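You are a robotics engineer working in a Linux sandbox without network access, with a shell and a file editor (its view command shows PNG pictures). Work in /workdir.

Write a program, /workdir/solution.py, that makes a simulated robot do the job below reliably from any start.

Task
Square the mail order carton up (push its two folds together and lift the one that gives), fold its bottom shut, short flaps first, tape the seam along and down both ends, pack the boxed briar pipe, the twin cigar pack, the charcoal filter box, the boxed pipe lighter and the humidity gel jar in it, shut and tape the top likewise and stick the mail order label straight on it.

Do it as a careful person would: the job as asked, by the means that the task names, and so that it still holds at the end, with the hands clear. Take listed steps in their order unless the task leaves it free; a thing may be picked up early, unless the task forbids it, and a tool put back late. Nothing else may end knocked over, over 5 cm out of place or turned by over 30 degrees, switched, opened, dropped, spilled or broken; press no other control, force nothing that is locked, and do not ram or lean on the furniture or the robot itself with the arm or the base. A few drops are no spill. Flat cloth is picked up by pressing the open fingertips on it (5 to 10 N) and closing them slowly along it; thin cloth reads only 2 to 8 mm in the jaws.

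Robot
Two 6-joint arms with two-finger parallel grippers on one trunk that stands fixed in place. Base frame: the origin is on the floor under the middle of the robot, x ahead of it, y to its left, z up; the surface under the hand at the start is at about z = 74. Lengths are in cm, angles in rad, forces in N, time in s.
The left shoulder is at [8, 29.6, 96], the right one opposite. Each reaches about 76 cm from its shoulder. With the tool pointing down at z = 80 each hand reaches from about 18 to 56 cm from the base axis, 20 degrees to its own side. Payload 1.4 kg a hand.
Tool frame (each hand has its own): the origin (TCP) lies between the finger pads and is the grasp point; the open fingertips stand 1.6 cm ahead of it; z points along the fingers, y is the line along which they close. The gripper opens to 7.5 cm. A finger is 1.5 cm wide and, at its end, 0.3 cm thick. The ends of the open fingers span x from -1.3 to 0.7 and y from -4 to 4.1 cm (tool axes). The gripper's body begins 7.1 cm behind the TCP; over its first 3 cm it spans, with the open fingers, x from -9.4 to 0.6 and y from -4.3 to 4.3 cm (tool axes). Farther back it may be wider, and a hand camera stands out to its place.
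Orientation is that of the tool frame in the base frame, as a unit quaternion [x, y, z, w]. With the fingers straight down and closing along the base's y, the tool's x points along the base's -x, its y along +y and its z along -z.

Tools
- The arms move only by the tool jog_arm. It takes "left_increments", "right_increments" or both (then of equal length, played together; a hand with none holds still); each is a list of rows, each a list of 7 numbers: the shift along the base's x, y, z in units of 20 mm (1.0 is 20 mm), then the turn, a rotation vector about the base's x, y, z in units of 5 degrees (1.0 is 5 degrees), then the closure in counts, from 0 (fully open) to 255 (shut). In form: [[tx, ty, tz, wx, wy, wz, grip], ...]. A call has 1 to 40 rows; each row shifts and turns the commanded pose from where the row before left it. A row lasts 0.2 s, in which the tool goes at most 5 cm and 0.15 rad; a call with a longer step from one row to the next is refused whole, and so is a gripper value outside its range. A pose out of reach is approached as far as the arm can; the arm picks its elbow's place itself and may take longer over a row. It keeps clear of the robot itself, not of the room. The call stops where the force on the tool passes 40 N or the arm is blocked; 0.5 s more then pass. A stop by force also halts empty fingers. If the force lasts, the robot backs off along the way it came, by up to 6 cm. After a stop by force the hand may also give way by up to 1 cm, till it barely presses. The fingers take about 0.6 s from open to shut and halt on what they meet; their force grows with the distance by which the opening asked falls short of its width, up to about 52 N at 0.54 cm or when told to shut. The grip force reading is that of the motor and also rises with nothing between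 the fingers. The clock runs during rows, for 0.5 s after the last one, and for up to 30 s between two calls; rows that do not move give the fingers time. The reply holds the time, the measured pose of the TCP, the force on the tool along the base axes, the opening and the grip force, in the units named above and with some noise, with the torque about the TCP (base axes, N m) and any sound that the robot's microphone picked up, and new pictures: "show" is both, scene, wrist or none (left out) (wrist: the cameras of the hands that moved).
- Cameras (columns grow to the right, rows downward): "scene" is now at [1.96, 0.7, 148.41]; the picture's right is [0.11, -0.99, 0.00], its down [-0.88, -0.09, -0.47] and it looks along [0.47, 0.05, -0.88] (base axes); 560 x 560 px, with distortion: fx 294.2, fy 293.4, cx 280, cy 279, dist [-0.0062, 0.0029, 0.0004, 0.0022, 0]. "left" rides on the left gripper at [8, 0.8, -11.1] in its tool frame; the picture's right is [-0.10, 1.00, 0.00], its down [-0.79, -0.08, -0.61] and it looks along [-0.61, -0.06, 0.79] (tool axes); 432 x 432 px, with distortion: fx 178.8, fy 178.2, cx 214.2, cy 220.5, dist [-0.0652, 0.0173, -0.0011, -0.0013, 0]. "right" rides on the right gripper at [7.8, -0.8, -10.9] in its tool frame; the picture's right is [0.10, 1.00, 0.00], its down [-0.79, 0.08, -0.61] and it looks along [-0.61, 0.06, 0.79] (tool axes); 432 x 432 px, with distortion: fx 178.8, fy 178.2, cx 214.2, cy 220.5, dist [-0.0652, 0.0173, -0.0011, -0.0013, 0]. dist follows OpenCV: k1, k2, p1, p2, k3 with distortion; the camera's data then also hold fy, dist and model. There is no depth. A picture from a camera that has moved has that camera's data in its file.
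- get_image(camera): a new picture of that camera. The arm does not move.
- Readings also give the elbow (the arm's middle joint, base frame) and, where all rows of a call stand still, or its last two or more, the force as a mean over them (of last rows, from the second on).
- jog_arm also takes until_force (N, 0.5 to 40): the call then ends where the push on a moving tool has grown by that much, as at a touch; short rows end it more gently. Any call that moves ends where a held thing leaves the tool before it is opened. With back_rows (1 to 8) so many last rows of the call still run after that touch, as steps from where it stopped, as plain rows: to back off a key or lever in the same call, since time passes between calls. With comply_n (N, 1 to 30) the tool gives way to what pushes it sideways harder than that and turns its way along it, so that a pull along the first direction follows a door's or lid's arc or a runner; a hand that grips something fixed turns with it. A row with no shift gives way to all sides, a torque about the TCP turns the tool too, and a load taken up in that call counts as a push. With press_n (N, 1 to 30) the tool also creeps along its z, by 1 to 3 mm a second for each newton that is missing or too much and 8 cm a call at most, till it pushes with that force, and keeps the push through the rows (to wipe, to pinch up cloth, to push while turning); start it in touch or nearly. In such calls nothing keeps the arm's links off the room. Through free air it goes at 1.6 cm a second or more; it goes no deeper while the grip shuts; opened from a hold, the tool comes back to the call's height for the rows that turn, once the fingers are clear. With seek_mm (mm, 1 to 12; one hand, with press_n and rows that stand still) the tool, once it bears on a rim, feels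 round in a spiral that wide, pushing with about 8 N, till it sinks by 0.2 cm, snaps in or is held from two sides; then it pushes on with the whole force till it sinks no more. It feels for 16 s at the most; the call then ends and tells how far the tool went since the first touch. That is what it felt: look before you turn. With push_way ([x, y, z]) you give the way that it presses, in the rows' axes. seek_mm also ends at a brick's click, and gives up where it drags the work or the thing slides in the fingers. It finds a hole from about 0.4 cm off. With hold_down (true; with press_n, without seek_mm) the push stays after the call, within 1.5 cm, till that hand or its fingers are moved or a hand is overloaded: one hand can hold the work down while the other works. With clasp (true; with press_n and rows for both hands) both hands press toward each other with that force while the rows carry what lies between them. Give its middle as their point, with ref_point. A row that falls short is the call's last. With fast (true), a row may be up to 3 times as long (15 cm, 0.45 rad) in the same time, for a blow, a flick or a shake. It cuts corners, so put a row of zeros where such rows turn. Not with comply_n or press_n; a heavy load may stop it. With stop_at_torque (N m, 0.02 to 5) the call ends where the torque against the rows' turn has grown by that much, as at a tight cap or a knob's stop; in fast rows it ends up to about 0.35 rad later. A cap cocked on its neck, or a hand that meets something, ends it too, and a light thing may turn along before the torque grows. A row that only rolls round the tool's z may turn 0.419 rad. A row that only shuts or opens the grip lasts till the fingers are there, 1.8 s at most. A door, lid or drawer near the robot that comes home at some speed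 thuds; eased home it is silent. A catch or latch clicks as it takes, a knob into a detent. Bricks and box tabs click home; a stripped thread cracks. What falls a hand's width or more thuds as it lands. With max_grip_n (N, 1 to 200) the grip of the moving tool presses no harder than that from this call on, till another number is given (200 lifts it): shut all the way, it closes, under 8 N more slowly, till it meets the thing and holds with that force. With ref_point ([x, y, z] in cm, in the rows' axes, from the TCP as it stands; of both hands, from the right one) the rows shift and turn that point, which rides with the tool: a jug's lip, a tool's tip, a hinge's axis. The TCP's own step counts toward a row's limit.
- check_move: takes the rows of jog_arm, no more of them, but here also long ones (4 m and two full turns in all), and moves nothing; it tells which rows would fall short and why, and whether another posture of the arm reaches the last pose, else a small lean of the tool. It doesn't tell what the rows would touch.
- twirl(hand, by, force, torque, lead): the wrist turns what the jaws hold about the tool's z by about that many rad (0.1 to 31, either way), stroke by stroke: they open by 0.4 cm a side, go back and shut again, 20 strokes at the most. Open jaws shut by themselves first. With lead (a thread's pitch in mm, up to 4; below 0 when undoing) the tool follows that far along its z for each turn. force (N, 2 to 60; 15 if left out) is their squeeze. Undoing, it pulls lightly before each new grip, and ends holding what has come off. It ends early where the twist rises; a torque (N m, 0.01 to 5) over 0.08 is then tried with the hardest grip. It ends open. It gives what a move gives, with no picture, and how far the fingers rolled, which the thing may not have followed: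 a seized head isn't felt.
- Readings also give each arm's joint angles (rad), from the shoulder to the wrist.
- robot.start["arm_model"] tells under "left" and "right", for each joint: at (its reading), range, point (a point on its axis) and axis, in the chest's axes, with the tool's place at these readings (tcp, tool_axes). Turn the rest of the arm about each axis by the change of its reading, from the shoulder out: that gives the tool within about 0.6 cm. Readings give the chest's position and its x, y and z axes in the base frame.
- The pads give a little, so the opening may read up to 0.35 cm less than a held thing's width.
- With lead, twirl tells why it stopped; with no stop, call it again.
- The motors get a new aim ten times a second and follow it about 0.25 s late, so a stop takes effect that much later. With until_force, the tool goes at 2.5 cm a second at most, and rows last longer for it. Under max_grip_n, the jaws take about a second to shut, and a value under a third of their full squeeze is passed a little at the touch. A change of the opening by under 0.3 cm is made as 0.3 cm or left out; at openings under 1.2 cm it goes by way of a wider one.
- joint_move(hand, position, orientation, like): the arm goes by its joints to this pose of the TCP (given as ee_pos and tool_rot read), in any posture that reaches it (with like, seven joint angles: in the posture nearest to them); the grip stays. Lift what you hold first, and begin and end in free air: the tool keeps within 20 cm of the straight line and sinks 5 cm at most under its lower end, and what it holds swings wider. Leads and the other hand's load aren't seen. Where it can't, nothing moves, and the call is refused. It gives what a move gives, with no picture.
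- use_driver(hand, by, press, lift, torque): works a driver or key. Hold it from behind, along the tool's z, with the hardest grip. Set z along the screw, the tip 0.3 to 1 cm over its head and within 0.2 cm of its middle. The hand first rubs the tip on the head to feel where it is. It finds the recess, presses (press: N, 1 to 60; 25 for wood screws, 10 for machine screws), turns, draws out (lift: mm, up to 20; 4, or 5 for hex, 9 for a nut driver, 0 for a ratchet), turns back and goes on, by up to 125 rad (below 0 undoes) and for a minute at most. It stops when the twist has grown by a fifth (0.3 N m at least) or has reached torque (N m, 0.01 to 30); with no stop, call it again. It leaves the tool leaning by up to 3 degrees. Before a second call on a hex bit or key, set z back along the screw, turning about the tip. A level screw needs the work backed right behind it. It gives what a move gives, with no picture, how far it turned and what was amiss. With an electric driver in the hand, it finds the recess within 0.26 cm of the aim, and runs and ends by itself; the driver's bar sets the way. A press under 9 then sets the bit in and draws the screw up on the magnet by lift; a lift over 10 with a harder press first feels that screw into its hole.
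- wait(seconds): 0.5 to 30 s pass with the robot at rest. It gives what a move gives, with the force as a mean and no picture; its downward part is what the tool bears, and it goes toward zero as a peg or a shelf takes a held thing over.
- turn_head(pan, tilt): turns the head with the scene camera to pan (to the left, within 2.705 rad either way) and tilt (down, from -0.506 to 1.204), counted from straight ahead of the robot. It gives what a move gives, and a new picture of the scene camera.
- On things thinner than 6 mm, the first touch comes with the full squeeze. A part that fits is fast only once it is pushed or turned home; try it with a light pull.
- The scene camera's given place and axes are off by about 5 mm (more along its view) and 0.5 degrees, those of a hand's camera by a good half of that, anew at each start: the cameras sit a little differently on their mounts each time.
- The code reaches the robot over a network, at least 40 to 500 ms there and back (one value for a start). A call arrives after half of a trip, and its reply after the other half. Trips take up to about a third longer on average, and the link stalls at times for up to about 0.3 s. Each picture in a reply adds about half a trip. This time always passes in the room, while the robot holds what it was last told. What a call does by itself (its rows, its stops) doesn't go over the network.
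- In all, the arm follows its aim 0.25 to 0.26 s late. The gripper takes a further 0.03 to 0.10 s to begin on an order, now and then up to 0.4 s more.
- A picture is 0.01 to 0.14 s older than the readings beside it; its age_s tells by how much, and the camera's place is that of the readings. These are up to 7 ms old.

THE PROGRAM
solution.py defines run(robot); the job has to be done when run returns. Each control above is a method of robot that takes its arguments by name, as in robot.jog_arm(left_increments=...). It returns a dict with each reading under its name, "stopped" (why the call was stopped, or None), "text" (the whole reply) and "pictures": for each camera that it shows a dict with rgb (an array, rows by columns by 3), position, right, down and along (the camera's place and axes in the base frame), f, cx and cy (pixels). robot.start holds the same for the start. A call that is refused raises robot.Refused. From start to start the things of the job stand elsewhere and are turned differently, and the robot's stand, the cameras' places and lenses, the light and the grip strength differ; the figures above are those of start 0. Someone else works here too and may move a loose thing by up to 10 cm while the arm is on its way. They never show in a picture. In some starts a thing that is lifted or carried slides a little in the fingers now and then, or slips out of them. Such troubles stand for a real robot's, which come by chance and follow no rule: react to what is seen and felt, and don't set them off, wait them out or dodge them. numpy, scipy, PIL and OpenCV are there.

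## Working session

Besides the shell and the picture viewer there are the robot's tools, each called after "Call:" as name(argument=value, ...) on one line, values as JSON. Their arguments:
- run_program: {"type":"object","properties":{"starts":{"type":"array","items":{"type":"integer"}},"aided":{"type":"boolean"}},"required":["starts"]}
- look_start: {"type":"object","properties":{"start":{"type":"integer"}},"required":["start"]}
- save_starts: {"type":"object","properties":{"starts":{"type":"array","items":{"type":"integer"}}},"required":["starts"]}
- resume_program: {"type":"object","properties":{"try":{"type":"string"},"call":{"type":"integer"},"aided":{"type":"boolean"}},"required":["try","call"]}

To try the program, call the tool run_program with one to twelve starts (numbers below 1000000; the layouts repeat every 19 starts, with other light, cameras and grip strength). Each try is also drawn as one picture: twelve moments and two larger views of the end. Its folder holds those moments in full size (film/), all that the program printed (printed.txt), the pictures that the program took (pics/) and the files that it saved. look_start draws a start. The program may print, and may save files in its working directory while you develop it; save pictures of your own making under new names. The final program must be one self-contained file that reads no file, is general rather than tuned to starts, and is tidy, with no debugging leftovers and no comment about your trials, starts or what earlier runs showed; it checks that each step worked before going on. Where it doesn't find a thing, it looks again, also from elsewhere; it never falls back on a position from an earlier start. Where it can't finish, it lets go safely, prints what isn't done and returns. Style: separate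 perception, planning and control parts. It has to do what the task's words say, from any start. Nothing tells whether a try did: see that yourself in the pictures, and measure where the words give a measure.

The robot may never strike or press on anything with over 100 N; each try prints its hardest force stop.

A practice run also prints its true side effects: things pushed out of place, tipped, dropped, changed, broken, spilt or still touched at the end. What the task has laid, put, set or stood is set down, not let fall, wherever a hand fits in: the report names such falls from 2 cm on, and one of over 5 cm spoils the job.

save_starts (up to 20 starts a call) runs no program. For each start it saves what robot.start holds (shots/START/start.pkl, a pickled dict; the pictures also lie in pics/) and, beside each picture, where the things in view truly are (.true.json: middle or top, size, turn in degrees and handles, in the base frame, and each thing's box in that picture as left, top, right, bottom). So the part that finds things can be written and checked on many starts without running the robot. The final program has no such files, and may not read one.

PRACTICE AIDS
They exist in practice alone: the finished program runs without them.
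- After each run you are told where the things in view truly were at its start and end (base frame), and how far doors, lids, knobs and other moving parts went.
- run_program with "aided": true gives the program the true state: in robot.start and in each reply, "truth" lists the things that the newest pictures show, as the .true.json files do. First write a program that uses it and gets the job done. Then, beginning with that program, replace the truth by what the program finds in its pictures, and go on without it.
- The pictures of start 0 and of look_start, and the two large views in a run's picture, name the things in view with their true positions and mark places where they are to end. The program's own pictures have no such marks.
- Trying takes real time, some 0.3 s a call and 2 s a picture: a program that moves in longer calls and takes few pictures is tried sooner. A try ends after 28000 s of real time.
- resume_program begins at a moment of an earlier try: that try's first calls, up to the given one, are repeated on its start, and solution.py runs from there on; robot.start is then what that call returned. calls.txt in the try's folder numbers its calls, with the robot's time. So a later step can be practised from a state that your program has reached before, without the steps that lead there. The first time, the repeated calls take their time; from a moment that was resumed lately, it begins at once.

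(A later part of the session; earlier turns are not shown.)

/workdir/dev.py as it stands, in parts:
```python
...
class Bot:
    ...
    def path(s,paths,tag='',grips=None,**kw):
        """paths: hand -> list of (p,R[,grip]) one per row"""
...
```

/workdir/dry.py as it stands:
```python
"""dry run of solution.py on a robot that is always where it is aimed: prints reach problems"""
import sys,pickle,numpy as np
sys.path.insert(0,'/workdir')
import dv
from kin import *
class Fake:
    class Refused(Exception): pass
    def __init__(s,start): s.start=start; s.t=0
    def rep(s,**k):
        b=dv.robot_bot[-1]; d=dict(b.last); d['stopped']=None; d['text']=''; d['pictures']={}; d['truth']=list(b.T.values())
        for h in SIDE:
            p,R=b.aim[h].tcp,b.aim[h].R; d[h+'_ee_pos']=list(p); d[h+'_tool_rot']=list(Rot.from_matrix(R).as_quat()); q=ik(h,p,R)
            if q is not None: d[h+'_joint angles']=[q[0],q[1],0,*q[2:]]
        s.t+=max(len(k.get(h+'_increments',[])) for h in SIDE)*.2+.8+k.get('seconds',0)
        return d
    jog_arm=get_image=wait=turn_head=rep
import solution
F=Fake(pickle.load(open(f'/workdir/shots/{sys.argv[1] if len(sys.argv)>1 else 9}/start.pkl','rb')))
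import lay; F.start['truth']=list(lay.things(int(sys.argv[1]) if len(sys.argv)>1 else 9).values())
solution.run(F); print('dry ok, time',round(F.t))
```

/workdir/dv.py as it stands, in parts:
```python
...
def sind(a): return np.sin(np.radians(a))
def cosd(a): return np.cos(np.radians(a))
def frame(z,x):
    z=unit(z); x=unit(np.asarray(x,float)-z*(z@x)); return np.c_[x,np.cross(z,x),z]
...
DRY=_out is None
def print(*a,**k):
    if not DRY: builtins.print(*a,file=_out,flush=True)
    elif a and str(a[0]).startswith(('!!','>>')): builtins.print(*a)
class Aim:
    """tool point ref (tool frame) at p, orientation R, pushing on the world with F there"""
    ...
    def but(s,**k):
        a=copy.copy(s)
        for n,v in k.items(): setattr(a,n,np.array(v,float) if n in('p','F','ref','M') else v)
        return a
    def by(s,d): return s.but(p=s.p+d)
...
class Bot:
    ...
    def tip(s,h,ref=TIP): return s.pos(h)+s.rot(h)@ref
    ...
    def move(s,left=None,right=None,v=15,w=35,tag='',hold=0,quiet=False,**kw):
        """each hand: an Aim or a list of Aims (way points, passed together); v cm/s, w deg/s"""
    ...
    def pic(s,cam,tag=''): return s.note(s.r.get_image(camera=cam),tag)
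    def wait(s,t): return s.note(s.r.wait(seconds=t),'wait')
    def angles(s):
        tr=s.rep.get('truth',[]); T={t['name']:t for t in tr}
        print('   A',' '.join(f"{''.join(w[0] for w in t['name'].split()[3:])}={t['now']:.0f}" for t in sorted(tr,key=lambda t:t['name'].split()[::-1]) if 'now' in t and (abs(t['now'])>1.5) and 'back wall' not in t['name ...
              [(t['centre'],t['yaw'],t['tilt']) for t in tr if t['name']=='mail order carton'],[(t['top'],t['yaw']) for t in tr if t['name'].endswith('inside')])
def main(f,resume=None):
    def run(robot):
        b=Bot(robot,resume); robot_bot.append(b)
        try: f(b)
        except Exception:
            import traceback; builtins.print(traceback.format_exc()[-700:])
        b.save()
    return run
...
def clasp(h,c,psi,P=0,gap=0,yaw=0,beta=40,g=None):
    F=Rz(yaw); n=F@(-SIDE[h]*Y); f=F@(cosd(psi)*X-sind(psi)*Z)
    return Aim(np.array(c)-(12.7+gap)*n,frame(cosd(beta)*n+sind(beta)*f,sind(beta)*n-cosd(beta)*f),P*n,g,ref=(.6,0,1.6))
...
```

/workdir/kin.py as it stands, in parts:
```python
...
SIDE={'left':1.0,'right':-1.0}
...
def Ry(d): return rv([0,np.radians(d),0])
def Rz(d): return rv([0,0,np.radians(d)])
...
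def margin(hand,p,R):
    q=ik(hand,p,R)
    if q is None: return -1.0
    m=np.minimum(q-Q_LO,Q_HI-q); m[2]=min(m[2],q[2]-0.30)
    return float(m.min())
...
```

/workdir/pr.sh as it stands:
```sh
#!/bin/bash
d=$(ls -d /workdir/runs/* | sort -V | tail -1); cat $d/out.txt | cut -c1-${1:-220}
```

Call:
resume_program(try="runs/021_start9", call=17, aided=true)

```text
start 9: the program ran to its end; ended at 52 s after 6 calls; force stops 0; side effects: wc carton right is still touched; wc carton left is still touched; picture: runs/022_start9/film.png
truly, at the start (base frame, cm): mail order carton middle [37.0, 3.4, 74.2], turned -98.0 degrees; boxed briar pipe middle [58.5, 10.2, 75.9], turned -84.0 degrees; mail order carton inside top [32.6, 4.0, 82.8], turned -98.0 degrees; twin cigar pack middle [38.0, 39.1, 75.3], turned -84.0 degrees; charcoal filter box middle [46.7, 32.5, 75.7], turned 101.0 degrees; boxed pipe lighter middle [58.4, 27.5, 75.4], turned 21.0 degrees; humidity gel jar middle [27.9, 29.9, 75.9], turned -30.0 degrees; mail order label middle [48.9, -35.1, 81.5], turned -98.0 degrees; red tape gun middle [32.0, -47.0, 76.9], turned 2.0 degrees; label feeder middle [51.5, -35.4, 77.7], turned -98.0 degrees; mail order carton right wall middle [34.2, -17.4, 74.5], turned to 2.0 degrees (shut 90.0, open 0.0); mail order carton right bottom flap middle [25.2, -16.2, 74.5], turned to -0.0 degrees (shut 90.0, open 0.0); mail order carton back wall middle [34.7, -13.4, 75.2], turned to 178.0 degrees (shut 90.0, open 0.0); mail order carton back bottom flap middle [25.4, -12.1, 75.2], turned to 0.0 degrees (shut 90.0, open 0.0); mail order carton back top flap middle [44.0, -14.7, 75.2], turned to 0.0 degrees (shut 90.0, open 0.0)
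truly, at the end (base frame, cm): mail order carton middle [40.3, 7.7, 77.7], turned -84.0 degrees; boxed briar pipe middle [58.5, 10.2, 75.9], turned -84.0 degrees; mail order carton inside top [35.6, 9.7, 86.0], turned -84.0 degrees; twin cigar pack middle [36.7, 36.8, 75.3], turned -92.0 degrees; charcoal filter box middle [46.7, 32.5, 75.7], turned 101.0 degrees; boxed pipe lighter middle [58.4, 27.5, 75.4], turned 21.0 degrees; humidity gel jar middle [27.9, 29.9, 75.9], turned -30.0 degrees; mail order label middle [48.9, -35.1, 81.5], turned -98.0 degrees; mail order carton left wall middle [39.2, 17.5, 82.6], turned to 57.1 degrees (shut 90.0, open 0.0); mail order carton right bottom flap middle [32.9, -7.7, 89.6], turned to 0.3 degrees (shut 90.0, open 0.0); mail order carton left bottom flap middle [30.3, 16.5, 82.6], turned to -0.0 degrees (shut 90.0, open 0.0); mail order carton right wall middle [41.9, -6.7, 89.6], turned to 57.1 degrees (shut 90.0, open 0.0); mail order carton left top flap middle [48.2, 18.4, 82.5], turned to 1.1 degrees (shut 90.0, open 0.0); mail order carton back bottom flap middle [31.5, 2.0, 94.4], turned to 0.0 degrees (shut 90.0, open 0.0); mail order carton front bottom flap middle [31.0, 6.7, 77.7], turned to 0.1 degrees (shut 90.0, open 0.0); mail order carton back wall middle [40.8, 3.1, 94.4], turned to 122.9 degrees (shut 90.0, open 0.0)
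truly, parts that move: mail order carton right wall turns from 90 (shut) to 0 (open) degrees: 2 at the start, 2 to 118.7 on the way, 57.1 at the end; mail order carton right bottom flap turns from 90 (shut) to 0 (open) degrees: -0 at the start, -0 to 0.3 on the way, 0.3 at the end; mail order carton back wall turns from 90 (shut) to 0 (open) degrees: 178 at the start, 61.3 to 178 on the way, 122.9 at the end; mail order carton back bottom flap turns from 90 (shut) to 0 (open) degrees: 0 at the start, 0 to 0 on the way, 0 at the end; mail order carton back top flap turns from 90 (shut) to 0 (open) degrees: 0 at the start, 0 to 0 on the way, 0 at the end; mail order carton left wall turns from 90 (shut) to 0 (open) degrees: 2 at the start, 2 to 118.7 on the way, 57.1 at the end; mail order carton left top flap turns from 90 (shut) to 0 (open) degrees: 0 at the start, 0 to 1.1 on the way, 1.1 at the end; mail order carton left bottom flap turns from 90 (shut) to 0 (open) degrees: 0 at the start, 0 to 0 on the way, -0 at the end
```

```bash
cd /workdir && ./pr.sh 200; python3 mont.py last wrist 3 1 - -6:
```

```text
#18 c3       t=43 l [39.4 18.5 82.9] err [ 0.1  0.  -0.1] r [ 0. -1. -0.] push [-0. -3.  0.] w 7.48 
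#18 c3       t=43 r [35.5 -6.7 83.3] err [-0.2 -0.   0.3] r [ 0. -0.  1.] push [ 2.  5. -1.] w 7.5 
   A lw=87 rw=87 [] []
   A lw=87 rw=87 [] []
#20 c        t=47 l [39.2 18.4 83. ] err [-0.  -0.1 -0. ] r [ 0. -1. -0.] push [-1. -4.  0.] w 7.48 
#20 c        t=47 r [35.7 -6.7 83. ] err [-0. -0.  0.] r [-0. -0.  0.] push [ 1.  5. -0.] w 7.5 
   A lw=86 rw=86 [] []
#21 c        t=48 l [39.  18.3 83. ] err [-0.2 -0.1  0. ] r [ 0. -1. -1.] push [-0. -6.  0.] w 7.48 
#21 c        t=48 r [35.7 -6.7 82.9] err [-0.  -0.  -0.1] r [-0. -0. -0.] push [1. 6. 0.] w 7.5 
   A lw=84 rw=84 [] []
#22 c        t=50 l [38.3 17.5 83.3] err [-1.  -1.   0.3] r [-1.  1. -2.] push [ 0. -3.  1.] w 7.48 
#22 c        t=50 r [35.4 -6.  83.4] err [-0.4  0.7  0.4] r [ 1. -1.  2.] push [-0.  3.  1.] w 7.5 
   A lw=64 rw=64 [] []
#23 c        t=52 l [37.7 17.  83.6] err [-1.6 -1.4  0.6] r [-3.  2. -3.] push [ 1. -3.  0.] w 7.48 
#23 c        t=52 r [35.  -5.6 83.8] err [-0.7  1.1  0.8] r [ 1. -1.  3.] push [-0.  3.  1.] w 7.5 
   A lw=57 rw=57 [([40.3, 7.7, 77.7], -84.0, 17)] [([35.6, 9.7, 86.0], -84.0)]
(864, 1296, 3)
```

View /workdir/v/a.png

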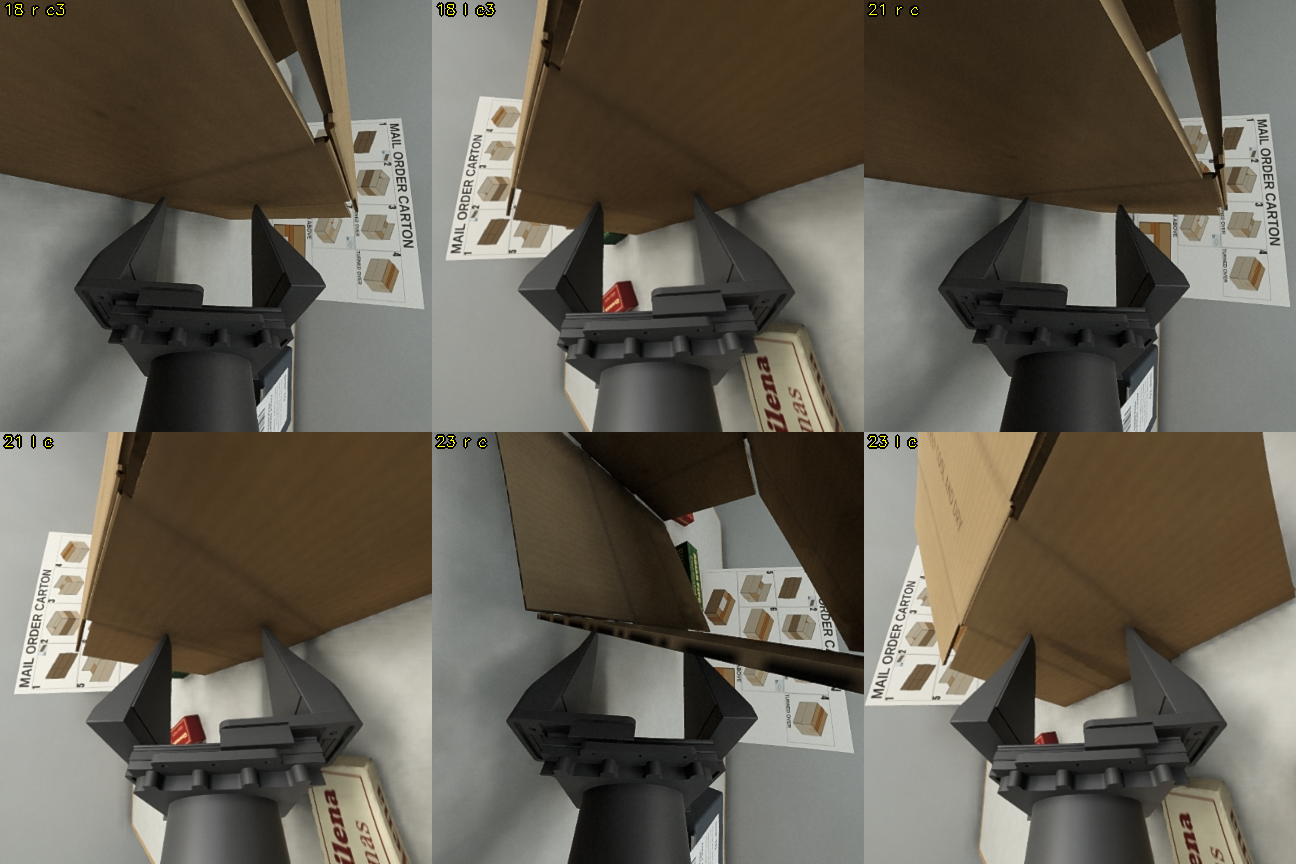

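```bash
cd /workdir
cat > s2.py <<'EOF'
from dv import *
import builtins; print=builtins.print
def pinch(p,tilt,sx,yaw=0,skew=0):
    F=Rz(yaw); z=F@(sind(tilt)*X-cosd(tilt)*Z); x=F@(sx*Y)
    R=frame(z,x); R=R@Ry(skew)
    return np.array(p),R
h='right'
for sx in(1,-1):
 for skew in(0,25,-25):
  print('camera toward',sx,'skew',skew)
  for z in(86,100):
    for x in(22,28,34,40):
        out=[]
        for y in(-20,-12,-4,4):
            ok=[t for t in range(-30,95,5) if margin(h,*pinch((x,y,z),t,sx,0,skew))>.1]
            out.append(f"{min(ok):4d}..{max(ok):3d}" if ok else '    -    ')
        print('  z',z,'x',x,*out)
EOF
python3 s2.py
```

```text
camera toward 1 skew 0
  z 86 x 22  -30..  5     -         -         -    
  z 86 x 28  -30.. 35  -30..-30     -         -    
  z 86 x 34  -30.. 45  -25..-15     -         -    
  z 86 x 40  -20.. 65  -20.. 70   70.. 75   80.. 85
  z 100 x 22    5..  5     -         -         -    
  z 100 x 28    0.. 70     -       85.. 90   90.. 90
  z 100 x 34    0.. 75   70.. 80   80.. 90   85.. 90
  z 100 x 40    5.. 80   55.. 90   70.. 90   80.. 90
camera toward 1 skew 25
  z 86 x 22  -30.. 20  -30..-15     -         -    
  z 86 x 28  -30.. 30  -30.. 35     -         -    
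  z 86 x 34  -30.. 45  -30.. 50   60.. 65   70.. 70
  z 86 x 40  -25.. 65  -30.. 65  -30.. 70   60.. 75
  z 100 x 22   -5.. 60  -20.. 70     -       80.. 90
  z 100 x 28   -5.. 70  -15.. 70   70.. 80   75.. 90
  z 100 x 34   -5.. 75  -15.. 75   60.. 90   70.. 90
  z 100 x 40   -5.. 90  -10.. 90   45.. 90   60.. 90
camera toward 1 skew -25
  z 86 x 22   80.. 90   80.. 85     -         -    
  z 86 x 28     -         -         -         -    
  z 86 x 34  -20..-20     -         -         -    
  z 86 x 40  -10.. 75     -         -         -    
  z 100 x 22     -         -         -         -    
  z 100 x 28     -         -         -         -    
  z 100 x 34   85.. 85     -         -         -    
  z 100 x 40   70.. 90   85.. 90     -         -    
camera toward -1 skew 0
  z 86 x 22  -30.. 80  -30.. 80  -30.. 80  -25.. 80
  z 86 x 28  -30.. 55  -30.. 80  -25.. 85  -15.. 85
  z 86 x 34  -25.. 65  -25.. 75  -20.. 85   -5.. 85
  z 86 x 40  -20.. 70  -15.. 75  -10.. 85    5.. 90
  z 100 x 22    0.. 80    0.. 80    0.. 80   15.. 80
  z 100 x 28    0.. 80    0.. 90    5.. 90   20.. 90
  z 100 x 34    0.. 85    5.. 90   10.. 90   20.. 90
  z 100 x 40    5.. 90   10.. 90   15.. 90   25.. 90
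camera toward -1 skew 25
  z 86 x 22  -30.. 85  -25.. 75   -5.. 65     -    
  z 86 x 28  -25.. 80  -15.. 85    0.. 75   40.. 55
  z 86 x 34  -20.. 85  -10.. 80    5.. 80   40.. 70
  z 86 x 40  -10.. 80    0.. 85   15.. 80   45.. 80
  z 100 x 22   30.. 55     -         -         -    
  z 100 x 28   15.. 80   30.. 75     -         -    
  z 100 x 34   15.. 90   25.. 80   45.. 80     -    
  z 100 x 40   15.. 90   25.. 90   45.. 80   75.. 80
camera toward -1 skew -25
  z 86 x 22  -30.. 30  -30.. 45  -30.. 75  -30.. 80
  z 86 x 28  -30.. 35  -30.. 50  -30.. 75  -30.. 80
  z 86 x 34  -30.. 45  -30.. 60  -30.. 70  -30.. 80
  z 86 x 40  -25.. 65  -25.. 70  -25.. 75  -20.. 80
  z 100 x 22  -10.. 75  -20.. 80  -30.. 90  -30.. 90
  z 100 x 28   -5.. 70  -15.. 75  -20.. 90  -20.. 90
  z 100 x 34   -5.. 75  -10.. 85  -10.. 90  -10.. 90
  z 100 x 40    0.. 80   -5.. 90   -5.. 90    0.. 90
```

```bash
cd /workdir && cat > solution.py <<'EOF'
import sys; sys.path.insert(0,'/workdir')
from dv import *
def pinch(p,tilt,yaw=0,g=None):
    F=Rz(yaw); return Aim(p,frame(F@(sind(tilt)*X-cosd(tilt)*Z),F@-Y),g=g,ref=(0,0,-1))
def f(b):
    c=np.array([37.5,6.7,74]); F=Rz(-9); u=F@-Y; v=F@X
    L,R=b.aim['left'],b.aim['right']
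    b.move(L.by(4*Y+14*Z),[R.by(6*u-.5*Z),R.by(13*u-Z),R.by(16*u+8*Z)],v=6,tag='letgo',hold=10,show='scene'); b.angles()
    t=b.T['carton']; c=np.array(t['centre']); yaw=t['yaw']+90; F=Rz(yaw); u=F@-Y; v=F@X
    th=b.T['right wall']['now']; h=17*sind(th); print(c,th)
    E=c+(8.5*cosd(th)+1)*u-13.55*v+h*Z
    a=pinch(E+.8*Z,55,yaw,g=0)
    b.move(right=[pinch(E+12*Z+12*u,45,yaw,g=0),a.by(-6*a.R[:,2]+Z)],v=20,w=40,tag='pre',show='both'); b.angles()
    b.move(right=a,v=6,tag='in',show='wrist'); b.angles()
    b.move(right=a.but(g=255).by(2.5*Z+.5*v),v=3,hold=3,tag='shut',show='scene',max_grip_n=30); b.angles()
    b.load['right']=(1.1,np.array([0,0,8.]))
    P=np.array([31,-3,100.5])
    b.move(right=pinch((E+P)/2+3*Z,30,yaw),v=8,tag='half',show='scene'); b.angles()
    b.move(right=pinch(P+3*Z,8,0),v=8,tag='up',show='scene'); b.angles()
    b.load['right']=None
    b.move(right=pinch(P+.6*Z-X,5,0),v=4,tag='down',show='scene'); b.angles()
    b.move(right=pinch(P+.6*Z-X,5,0,g=100),hold=3,tag='open'); b.angles()
    b.move(right=[pinch(P+6*Z-X,15,0),pinch(P+8*Z-22*Y,20,0)],tag='off',show='scene'); b.angles()
run=main(f,(21,14))
EOF
python3 - <<'EOF'
s=open('/workdir/dv.py').read()
s=s.replace("tr=s.rep.get('truth',[]); T=","tr=s.rep.get('truth',[])\n        if not tr: return\n        T=")
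open('/workdir/dv.py','w').write(s)
EOF
python3 dry.py
```

```text
!! margin up right 5 6 0.01 [ 31.2  -3.1 102.8] [0.94, 0.46, 1.07, 1.52, 1.69, -0.63]
!! margin down right 0 4 0.03 [ 30.9  -3.  101.9] [0.94, 0.46, 1.1, 1.5, 1.67, -0.63]
!! margin off right 1 10 -0.0 [ 30.3  -3.  105.5] [1.0, 0.41, 1.05, 1.54, 1.79, -0.58]
dry ok, time 27
```

```bash
cd /workdir && sed -i 's/P+3\*Z,8,0/P+3*Z,14,0/; s/P+.6\*Z-X,5,0/P+.6*Z-X,9,0/g; s/P+6\*Z-X,15,0/P+6*Z-X,22,0/; s/22\*Y,20,0/22*Y,25,0/' solution.py && python3 dry.py
```

```text
dry ok, time 27
```

Call:
resume_program(try="runs/021_start9", call=14, aided=true)

```text
start 9: the program ran to its end; ended at 63 s after 9 calls; force stops 0; side effects: none; picture: runs/023_start9/film.png
truly, at the start (base frame, cm): mail order carton middle [37.0, 3.4, 74.2], turned -98.0 degrees; boxed briar pipe middle [58.5, 10.2, 75.9], turned -84.0 degrees; mail order carton inside top [32.6, 4.0, 82.8], turned -98.0 degrees; twin cigar pack middle [38.0, 39.1, 75.3], turned -84.0 degrees; charcoal filter box middle [46.7, 32.5, 75.7], turned 101.0 degrees; boxed pipe lighter middle [58.4, 27.5, 75.4], turned 21.0 degrees; humidity gel jar middle [27.9, 29.9, 75.9], turned -30.0 degrees; mail order label middle [48.9, -35.1, 81.5], turned -98.0 degrees; red tape gun middle [32.0, -47.0, 76.9], turned 2.0 degrees; label feeder middle [51.5, -35.4, 77.7], turned -98.0 degrees; mail order carton right wall middle [34.2, -17.4, 74.5], turned to 2.0 degrees (shut 90.0, open 0.0); mail order carton right bottom flap middle [25.2, -16.2, 74.5], turned to -0.0 degrees (shut 90.0, open 0.0); mail order carton back wall middle [34.7, -13.4, 75.2], turned to 178.0 degrees (shut 90.0, open 0.0); mail order carton back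 bottom flap middle [25.4, -12.1, 75.2], turned to 0.0 degrees (shut 90.0, open 0.0); mail order carton back top flap middle [44.0, -14.7, 75.2], turned to 0.0 degrees (shut 90.0, open 0.0)
truly, at the end (base frame, cm): mail order carton middle [33.1, 7.1, 87.6], turned -93.0 degrees; boxed briar pipe middle [58.5, 10.2, 75.9], turned -84.0 degrees; mail order carton inside top [41.8, 6.6, 92.1], turned -93.0 degrees; twin cigar pack middle [37.5, 38.9, 75.3], turned -86.0 degrees; charcoal filter box middle [46.7, 32.5, 75.7], turned 101.0 degrees; boxed pipe lighter middle [58.4, 27.5, 75.4], turned 21.0 degrees; humidity gel jar middle [27.9, 29.9, 75.9], turned -30.0 degrees; mail order label middle [48.9, -35.1, 81.5], turned -98.0 degrees; mail order carton left bottom flap middle [39.5, 13.1, 96.6], turned to -0.0 degrees (shut 90.0, open 0.0); mail order carton right bottom flap middle [38.0, -12.1, 96.6], turned to -0.3 degrees (shut 90.0, open 0.0); mail order carton left wall middle [39.5, 13.1, 87.6], turned to 42.5 degrees (shut 90.0, open 0.0); mail order carton front bottom flap middle [33.1, 7.1, 97.0], turned to 0.1 degrees (shut 90.0, open 0.0); mail order carton right wall middle [38.0, -12.1, 87.6], turned to 42.5 degrees (shut 90.0, open 0.0); mail order carton left top flap middle [39.6, 13.2, 78.7], turned to -1.1 degrees (shut 90.0, open 0.0); mail order carton back bottom flap middle [44.3, -6.0, 97.0], turned to 1.3 degrees (shut 90.0, open 0.0); mail order carton back wall middle [44.4, -6.0, 87.6], turned to 137.5 degrees (shut 90.0, open 0.0)
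truly, parts that move: mail order carton right wall turns from 90 (shut) to 0 (open) degrees: 2 at the start, 2 to 118.7 on the way, 42.5 at the end; mail order carton right bottom flap turns from 90 (shut) to 0 (open) degrees: -0 at the start, -0.3 to -0 on the way, -0.3 at the end; mail order carton back wall turns from 90 (shut) to 0 (open) degrees: 178 at the start, 61.3 to 178 on the way, 137.5 at the end; mail order carton back bottom flap turns from 90 (shut) to 0 (open) degrees: 0 at the start, -7.2 to 1.9 on the way, 1.3 at the end; mail order carton back top flap turns from 90 (shut) to 0 (open) degrees: 0 at the start, 0 to 0 on the way, 0 at the end; mail order carton left wall turns from 90 (shut) to 0 (open) degrees: 2 at the start, 2 to 118.7 on the way, 42.5 at the end; mail order carton left top flap turns from 90 (shut) to 0 (open) degrees: 0 at the start, -2.2 to 1.1 on the way, -1.1 at the end; mail order carton left bottom flap turns from 90 (shut) to 0 (open) degrees: 0 at the start, 0 to 0 on the way, -0 at the end
```

```bash
cd /workdir && ./pr.sh 200; python3 mont.py last all 4 1 100,90,490,450 -10:
```

```text
#15 letgo    t=43 l [39.9 28.3 96.6] err [-0.2 -0.1 -0.4] r [-0.  1. -0.] push [0. 1. 1.] w 7.48 
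#15 letgo    t=43 r [ 33.  -21.6  93.3] err [-0.3 -0.1 -0.7] r [-0.  1. -0.] push [ 0. -2.  3.] w 0.0 
   A lw=54 rw=54 [([37.5, 6.7, 74.2], -99.0, 0)] [([33.1, 7.4, 82.8], -99.0)]
[37.5  6.7 74.2] 54.4
#16 pre      t=48 r [18.3  3.5 93.2] err [-0.1 -0.2 -0.1] r [ 0.  1. -0.] push [0. 1. 1.] w 7.5 
   A lw=54 rw=54 [([37.5, 6.7, 74.2], -99.0, 0)] [([33.1, 7.4, 82.8], -99.0)]
#17 in       t=50 r [22.9  3.1 89. ] err [-0.3  0.2  0.2] r [ 1.  1. -0.] push [ 2.  0. -1.] w 7.5 
   A lw=54 rw=54 [([37.5, 6.7, 74.2], -99.0, 0)] [([33.1, 7.4, 82.8], -99.0)]
#18 shut     t=52 r [23.3  2.7 90.5] err [-0.4 -0.1 -0.8] r [-1.  1. -0.] push [0. 1. 1.] w 2.66 
   A lw=55 rw=55 [([37.5, 6.6, 74.6], -99.0, 3)] [([33.4, 7.2, 83.5], -99.0)]
#19 half     t=55 r [27.8 -0.  97.4] err [0.7 0.  0.2] r [ 0. -3. -1.] push [-3. -0. -0.] w 0.31 
   A bbf=-7 ltf=-2 lw=16 rw=16 [([36.0, 11.2, 83.4], -100.0, 45)] []
#20 up       t=57 r [ 31.1  -2.7 104.1] err [0.1 0.3 0.6] r [ 2. -2. -1.] push [ 0. -1. -2.] w 0.31 
   A bbf=-3 lw=39 rw=39 [([26.1, 6.4, 86.7], -91.0, 69)] [([32.6, 6.3, 94.0], -91.0)]
#21 down     t=58 r [ 31.   -3.3 102.8] err [ 1.  -0.3  1.7] r [ 1. -4. -1.] push [-1.  0. -7.] w 0.31 
   A bbf=2 lw=31 rw=31 [([26.8, 7.1, 87.1], -91.0, 76)] [([34.1, 7.0, 93.5], -91.0)]
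#22 open     t=60 r [ 30.3  -3.2 101.6] err [ 0.3 -0.2  0.5] r [ 0. -1. -1.] push [-0.  0. -1.] w 4.58 
   A lw=37 rw=37 [([26.6, 7.1, 87.0], -91.0, 73)] [([33.6, 7.0, 93.8], -91.0)]
#23 off      t=63 r [ 31.3 -25.1 108.5] err [ 0.3 -0.1 -0. ] r [-0.  0. -0.] push [-1.  1.  1.] w 4.58 
   A lw=42 rw=42 [([33.1, 7.1, 87.6], -93.0, 90)] [([41.8, 6.6, 92.1], -93.0)]
(1296, 1728, 3)
```

View /workdir/v/a.png

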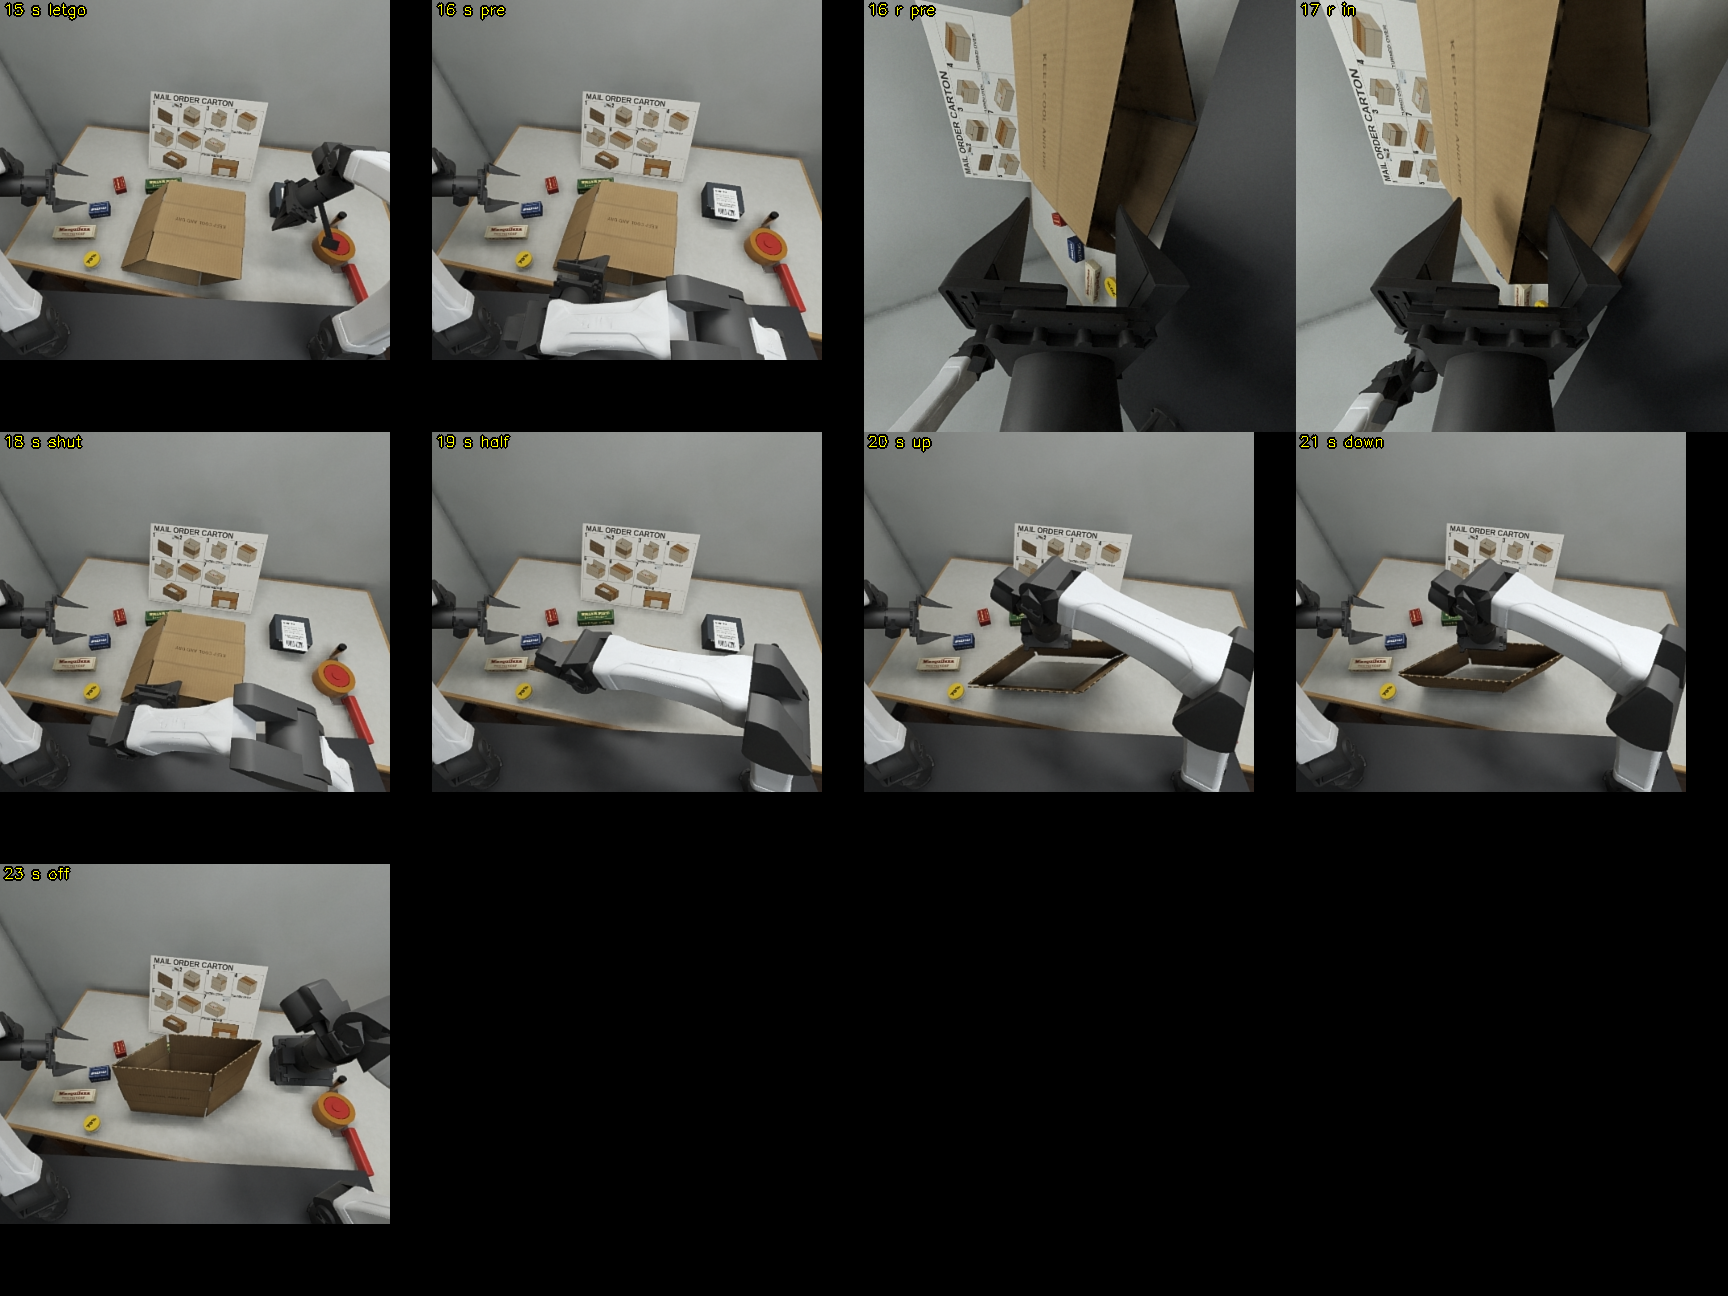

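```bash
cd /workdir
cat >> dv.py <<'EOF'
def pinch(p,tilt,yaw=0,g=None,skew=0):
    F=Rz(yaw); return Aim(p,frame(F@(sind(tilt)*X-cosd(tilt)*Z),F@-Y)@Ry(skew),g=g,ref=(0,0,-1))
EOF
cat > solution.py <<'EOF'
import sys; sys.path.insert(0,'/workdir')
from dv import *
def f(b):
    W=np.array([44.4,-6,92.7]); yaw=-3; F=Rz(yaw); u=F@-Y; v=F@X
    a=pinch(W+5*u+8.5*Z,3,yaw,g=0,skew=-30)
    b.move(right=[a.by(5*Z+5*u),a],v=10,tag='in'); 
    b.move(right=a.but(g=255),hold=7,tag='shut',show='scene'); b.angles()
    H=W-8.5*v-12.5*u
    def fork(p,F=O3,beta=55): return clasp('left',O3,85,yaw=yaw,beta=beta,g=0).but(p=p,F=F)
    def arc(al,r): return H+r*(sind(al)*u+cosd(al)*Z)
    b.move([fork(H-18*u+4*v+6*Z),fork(H-13*u+4*v+5*Z)],tag='pre',show='scene'); b.angles()
    b.move([fork(H-6*u+2*v+5*Z,1*u),fork(H-.5*u+5*Z,3*u)],v=5,tag='sq',show='scene'); b.angles()
    for al in(15,30,60,90):
        b.move(fork(arc(al,6),3*(cosd(al)*u-sind(al)*Z),beta=55+al/9),v=4,tag=f'f{al}',show='scene'); b.angles()
    b.move(fork(arc(60,9),beta=60),v=4,tag='ease',show='scene'); b.angles()
    b.move(fork(arc(10,12)),v=6,tag='off',show='scene'); b.angles()
    b.wait(5); b.pic('scene'); b.angles()
run=main(f,(23,23))
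EOF
python3 dry.py
```

```text
!! margin f60 left 4 5 0.03 [35.8  3.1 95.9] [0.48, 0.19, 1.86, 0.83, 1.17, 2.03]
!! margin f90 left 4 5 -0.0 [35.7  3.  92.5] [0.52, 0.24, 1.9, 0.77, 1.25, 2.06]
!! margin ease left 7 8 -0.04 [36.1  0.5 98.3] [0.53, 0.2, 1.79, 0.82, 1.15, 2.1]
!! margin off left 0 8 -0.02 [36.2  1.2 99.2] [0.51, 0.18, 1.78, 0.85, 1.13, 2.07]
dry ok, time 30
```

```bash
cd /workdir && python3 - <<'EOF'
s=open('solution.py').read()
s=s.replace("return clasp('left',O3,85,yaw=yaw,beta=beta,g=0).but(p=p,F=F)","return Aim(p,clasp('left',O3,85,yaw=yaw,beta=beta).R@Rz(180),F,0,ref=(-.5,0,1.6))").replace('beta=55)','beta=50)').replace('55+al/9','50+al/9')
open('solution.py','w').write(s)
EOF
python3 dry.py
```

```text
!! margin pre left 13 24 -0.06 [40.8 27.7 98.5] [-0.24, 0.55, 1.28, 1.6, 0.67, -1.13]
dry ok, time 32
```

Call:
resume_program(try="runs/023_start9", call=23, aided=true)

```text
start 9: the program ran to its end; ended at 97 s after 12 calls; force stops 0; side effects: wc carton back bottom is still touched; picture: runs/024_start9/film.png
truly, at the start (base frame, cm): mail order carton middle [37.0, 3.4, 74.2], turned -98.0 degrees; boxed briar pipe middle [58.5, 10.2, 75.9], turned -84.0 degrees; mail order carton inside top [32.6, 4.0, 82.8], turned -98.0 degrees; twin cigar pack middle [38.0, 39.1, 75.3], turned -84.0 degrees; charcoal filter box middle [46.7, 32.5, 75.7], turned 101.0 degrees; boxed pipe lighter middle [58.4, 27.5, 75.4], turned 21.0 degrees; humidity gel jar middle [27.9, 29.9, 75.9], turned -30.0 degrees; mail order label middle [48.9, -35.1, 81.5], turned -98.0 degrees; red tape gun middle [32.0, -47.0, 76.9], turned 2.0 degrees; label feeder middle [51.5, -35.4, 77.7], turned -98.0 degrees; mail order carton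 right wall middle [34.2, -17.4, 74.5], turned to 2.0 degrees (shut 90.0, open 0.0); mail order carton right bottom flap middle [25.2, -16.2, 74.5], turned to -0.0 degrees (shut 90.0, open 0.0); mail order carton back wall middle [34.7, -13.4, 75.2], turned to 178.0 degrees (shut 90.0, open 0.0); mail order carton back bottom flap middle [25.4, -12.1, 75.2], turned to 0.0 degrees (shut 90.0, open 0.0); mail order carton back top flap middle [44.0, -14.7, 75.2], turned to 0.0 degrees (shut 90.0, open 0.0)
truly, at the end (base frame, cm): mail order carton middle [27.5, -3.0, 87.6], turned -94.0 degrees; boxed briar pipe middle [58.5, 10.2, 75.9], turned -84.0 degrees; mail order carton inside top [36.2, -3.6, 92.1], turned -94.0 degrees; twin cigar pack middle [37.5, 38.9, 75.3], turned -86.0 degrees; charcoal filter box middle [46.7, 32.5, 75.7], turned 101.0 degrees; boxed pipe lighter middle [58.4, 27.5, 75.4], turned 21.0 degrees; humidity gel jar middle [27.9, 29.9, 75.9], turned -30.0 degrees; mail order label middle [48.9, -35.1, 81.5], turned -98.0 degrees; mail order carton back bottom flap middle [44.4, -6.7, 97.0], turned to 1.4 degrees (shut 90.0, open 0.0); mail order carton left bottom flap middle [36.7, 7.1, 96.6], turned to 8.7 degrees (shut 90.0, open 0.0); mail order carton right bottom flap middle [35.1, -17.6, 96.6], turned to -0.3 degrees (shut 90.0, open 0.0); mail order carton back wall middle [44.5, -6.7, 87.7], turned to 98.8 degrees (shut 90.0, open 0.0); mail order carton front bottom flap middle [27.5, -3.0, 97.0], turned to 0.0 degrees (shut 90.0, open 0.0); mail order carton right wall middle [35.1, -17.5, 87.7], turned to 81.2 degrees (shut 90.0, open 0.0); mail order carton left wall middle [36.9, 7.8, 87.7], turned to 81.2 degrees (shut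 90.0, open 0.0); mail order carton back top flap middle [44.5, -6.7, 78.3], turned to -0.0 degrees (shut 90.0, open 0.0)
truly, parts that move: mail order carton right wall turns from 90 (shut) to 0 (open) degrees: 2 at the start, 2 to 97.2 on the way, 81.2 at the end; mail order carton right bottom flap turns from 90 (shut) to 0 (open) degrees: -0 at the start, -0.3 to -0 on the way, -0.3 at the end; mail order carton back wall turns from 90 (shut) to 0 (open) degrees: 178 at the start, 82.8 to 178 on the way, 98.8 at the end; mail order carton back bottom flap turns from 90 (shut) to 0 (open) degrees: 0 at the start, -7.2 to 2.2 on the way, 1.4 at the end; mail order carton back top flap turns from 90 (shut) to 0 (open) degrees: 0 at the start, 0 to 0.5 on the way, -0 at the end; mail order carton left wall turns from 90 (shut) to 0 (open) degrees: 91.8 at the start, 16 to 97.2 on the way, 81.2 at the end; mail order carton right top flap turns from 90 (shut) to 0 (open) degrees: -0 at the start, -0 to 0.8 on the way, 0.8 at the end; mail order carton left bottom flap turns from 90 (shut) to 0 (open) degrees: -0 at the start, -0 to 21.5 on the way, 8.7 at the end
```

```bash
cd /workdir && ./pr.sh 200; python3 mont.py last scene 5 1.1 130,130,430,400 -10:
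```

```text
#24 in       t=66 r [ 44.1 -11.2 101.9] err [-0.1 -0.2  0.7] r [ 1. -1. -0.] push [ 1.  1. -3.] w 7.48 
#25 shut     t=72 r [ 44.  -11.2 101.2] err [-0.1 -0.2  0. ] r [0. 0. 0.] push [ 0.  0. -1.] w 0.29 
   A bbf=2 lw=46 rw=46 [([32.9, 6.5, 87.6], -93.0, 90)] [([41.6, 6.0, 92.1], -93.0)]
!! margin pre left 13 24 -0.06 [40.8 27.7 98.5] [-0.24, 0.55, 1.28, 1.6, 0.67, -1.13]
STOP pre left hand out of reach, approached as far as the arm can: row 10 (row 10: joint 4 at its end (1 is at the shoulder); short by 0.2 cm and 0.052 rad)
#26 pre      t=74 l [41.1 27.2 97.3] err [0. 0. 0.] r [0. 0. 0.] push [-0.  0.  0.] w 7.48 left hand out of reach, approached as far as the a
   A bbf=2 lw=46 rw=46 [([32.9, 6.5, 87.6], -93.0, 90)] [([41.6, 6.0, 92.1], -93.0)]
!! margin sq left 0 22 0.03 [40.4 27.6 98. ] [-0.3, 0.56, 1.38, 1.51, 0.57, -0.76]
#27 sq       t=80 l [36.6  6.6 97.8] err [-0.  -0.8  0.1] r [-1. -1. -1.] push [-1. -0.  1.] w 7.48 
   A bbf=2 lbf=4 lw=90 rw=90 [([27.4, -5.0, 87.6], -93.0, 90)] [([36.1, -5.4, 92.1], -93.0)]
#28 f15      t=81 l [36.3  5.7 98.3] err [-0.2  0.3 -0.1] r [ 1. -1.  0.] push [-1. -3. -0.] w 7.48 
   A bbf=2 lbf=8 lw=91 rw=91 [([27.4, -5.5, 87.6], -93.0, 90)] [([36.0, -6.0, 92.1], -93.0)]
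#29 f30      t=82 l [36.3  5.4 97.2] err [-0.1  1.4 -0.6] r [3. 0. 2.] push [-1. -5. -1.] w 7.48 
   A bbf=2 lbf=9 lw=93 rw=93 [([27.3, -6.1, 87.6], -93.0, 90)] [([36.0, -6.6, 92.1], -93.0)]
#30 f60      t=84 l [36.2  4.3 95.5] err [-0.1  2.6 -0.2] r [4. 0. 3.] push [ 0. -7. -6.] w 7.48 
   A lbf=13 lw=97 rw=97 [([27.3, -7.9, 87.6], -93.0, 90)] [([36.0, -8.4, 92.1], -93.0)]
#31 f90      t=86 l [36.4  4.2 93.6] err [0.1 3.2 0.9] r [ 5. -0.  4.] push [  1.  -8. -12.] w 7.48 
   A lbf=19 lw=96 rw=96 [([27.3, -8.0, 87.6], -94.0, 90)] [([36.0, -8.5, 92.1], -94.0)]
#32 ease     t=89 l [36.2  2.7 96.8] err [-0.   3.6 -0.4] r [ 7. -0.  4.] push [-0. -7. -3.] w 7.48 
   A lbf=22 lw=96 rw=96 [([27.2, -8.0, 87.6], -94.0, 90)] [([35.8, -8.6, 92.1], -94.0)]
#33 off      t=91 l [ 36.4   4.6 103.9] err [-0.1 -0.2 -0.6] r [ 1. -0.  0.] push [-1.  1.  3.] w 7.48 
   A lbf=9 lw=81 rw=81 [([27.5, -3.0, 87.6], -94.0, 90)] [([36.2, -3.6, 92.1], -94.0)]
   A lbf=9 lw=81 rw=81 [([27.5, -3.0, 87.6], -94.0, 90)] [([36.2, -3.6, 92.1], -94.0)]
(594, 1650, 3)
```

View /workdir/v/a.png

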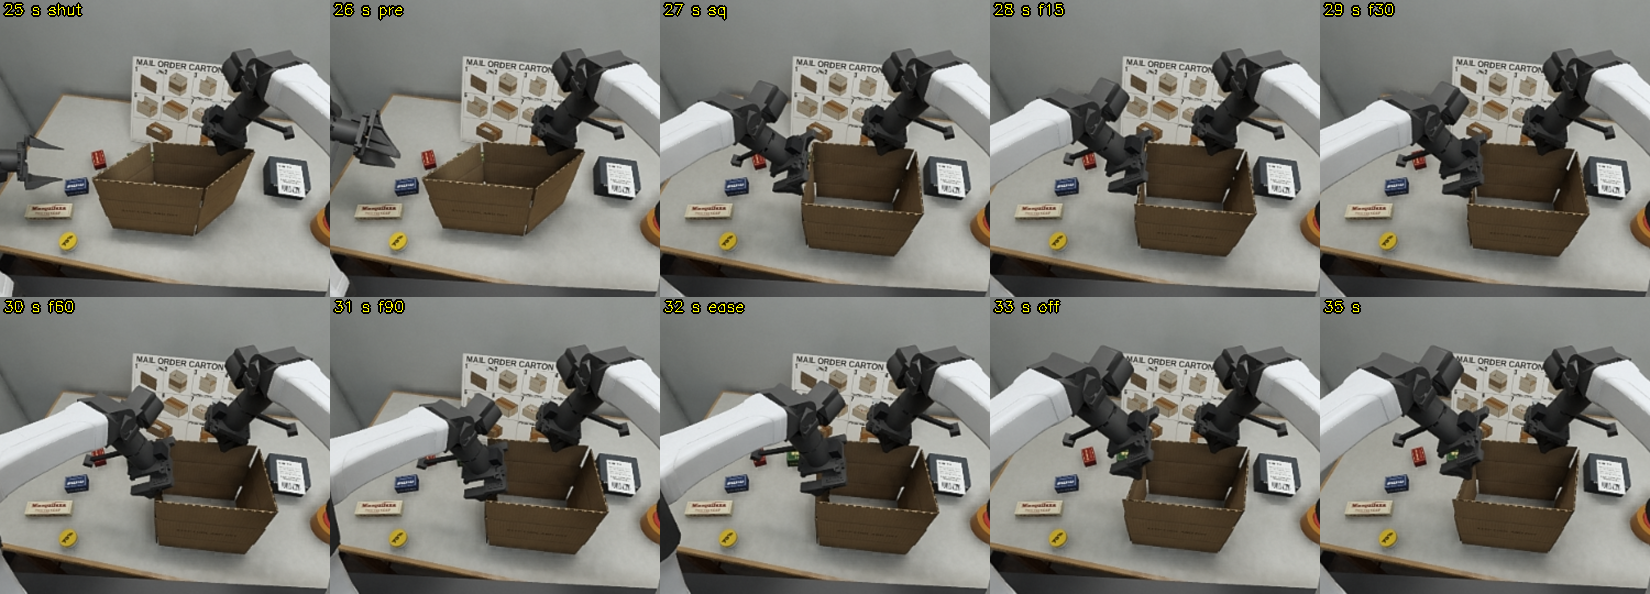

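```bash
cd /workdir
cat >> dv.py <<'EOF'
def fork(h,p,F=O3,tilt=40,yaw=0,psi=85,g=0): return Aim(p,clasp(h,O3,psi,yaw=yaw,beta=90-tilt).R@Rz(180),F,g,ref=(-.5,0,1.6))
EOF
cat > solution.py <<'EOF'
import sys; sys.path.insert(0,'/workdir')
from dv import *
def f(b):
    C=np.array([36,-4.85,92.7]); yaw=-4; F=Rz(yaw); u=F@-Y; v=F@X
    n={h:SIDE[h]*u for h in SIDE}; H={h:C-12.6*n[h] for h in SIDE}
    def arc(h,al,r): return H[h]+r*(sind(al)*n[h]+cosd(al)*Z)
    def nor(h,al): return cosd(al)*n[h]-sind(al)*Z
    a=b.aim['right']
    b.move(right=a.but(g=140),hold=3,tag='open',max_grip_n=200)
    b.move([fork('left',arc('left',-10,12),yaw=yaw,psi=75)]*2+[fork('left',arc('left',-20,7.5),yaw=yaw,psi=80)],[a.by(5*Z-2*X),fork('right',arc('right',-20,13),yaw=yaw,psi=70),fork('right',arc('right',-20,7.5),yaw=yaw,psi=80)],tag='pre',show='scene'); b.angles()
    al=0
    for k in range(11):
        act=np.mean([np.degrees(np.arctan2((b.tip(h,b.aim[h].ref)-H[h])@n[h],(b.tip(h,b.aim[h].ref)-H[h])[2])) for h in SIDE])
        al=min(max(act,0)+14,92) if not DRY else min(k*10,92)
        b.move(*[fork(h,arc(h,al,7),5*nor(h,al),yaw=yaw,psi=80) for h in SIDE],v=4,tag=f'f{al:.0f}',show='scene'); b.angles()
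        if al>=92: break
    b.move(*[fork(h,arc(h,50,9),yaw=yaw,psi=80) for h in SIDE],v=4,tag='ease',show='scene'); b.angles()
    b.move(*[fork(h,arc(h,15,12),yaw=yaw,psi=75) for h in SIDE],v=8,tag='off',show='scene'); b.angles()
    b.wait(5); b.pic('scene'); b.angles()
run=main(f,(24,35))
EOF
python3 dry.py
```

```text
dry ok, time 29
```

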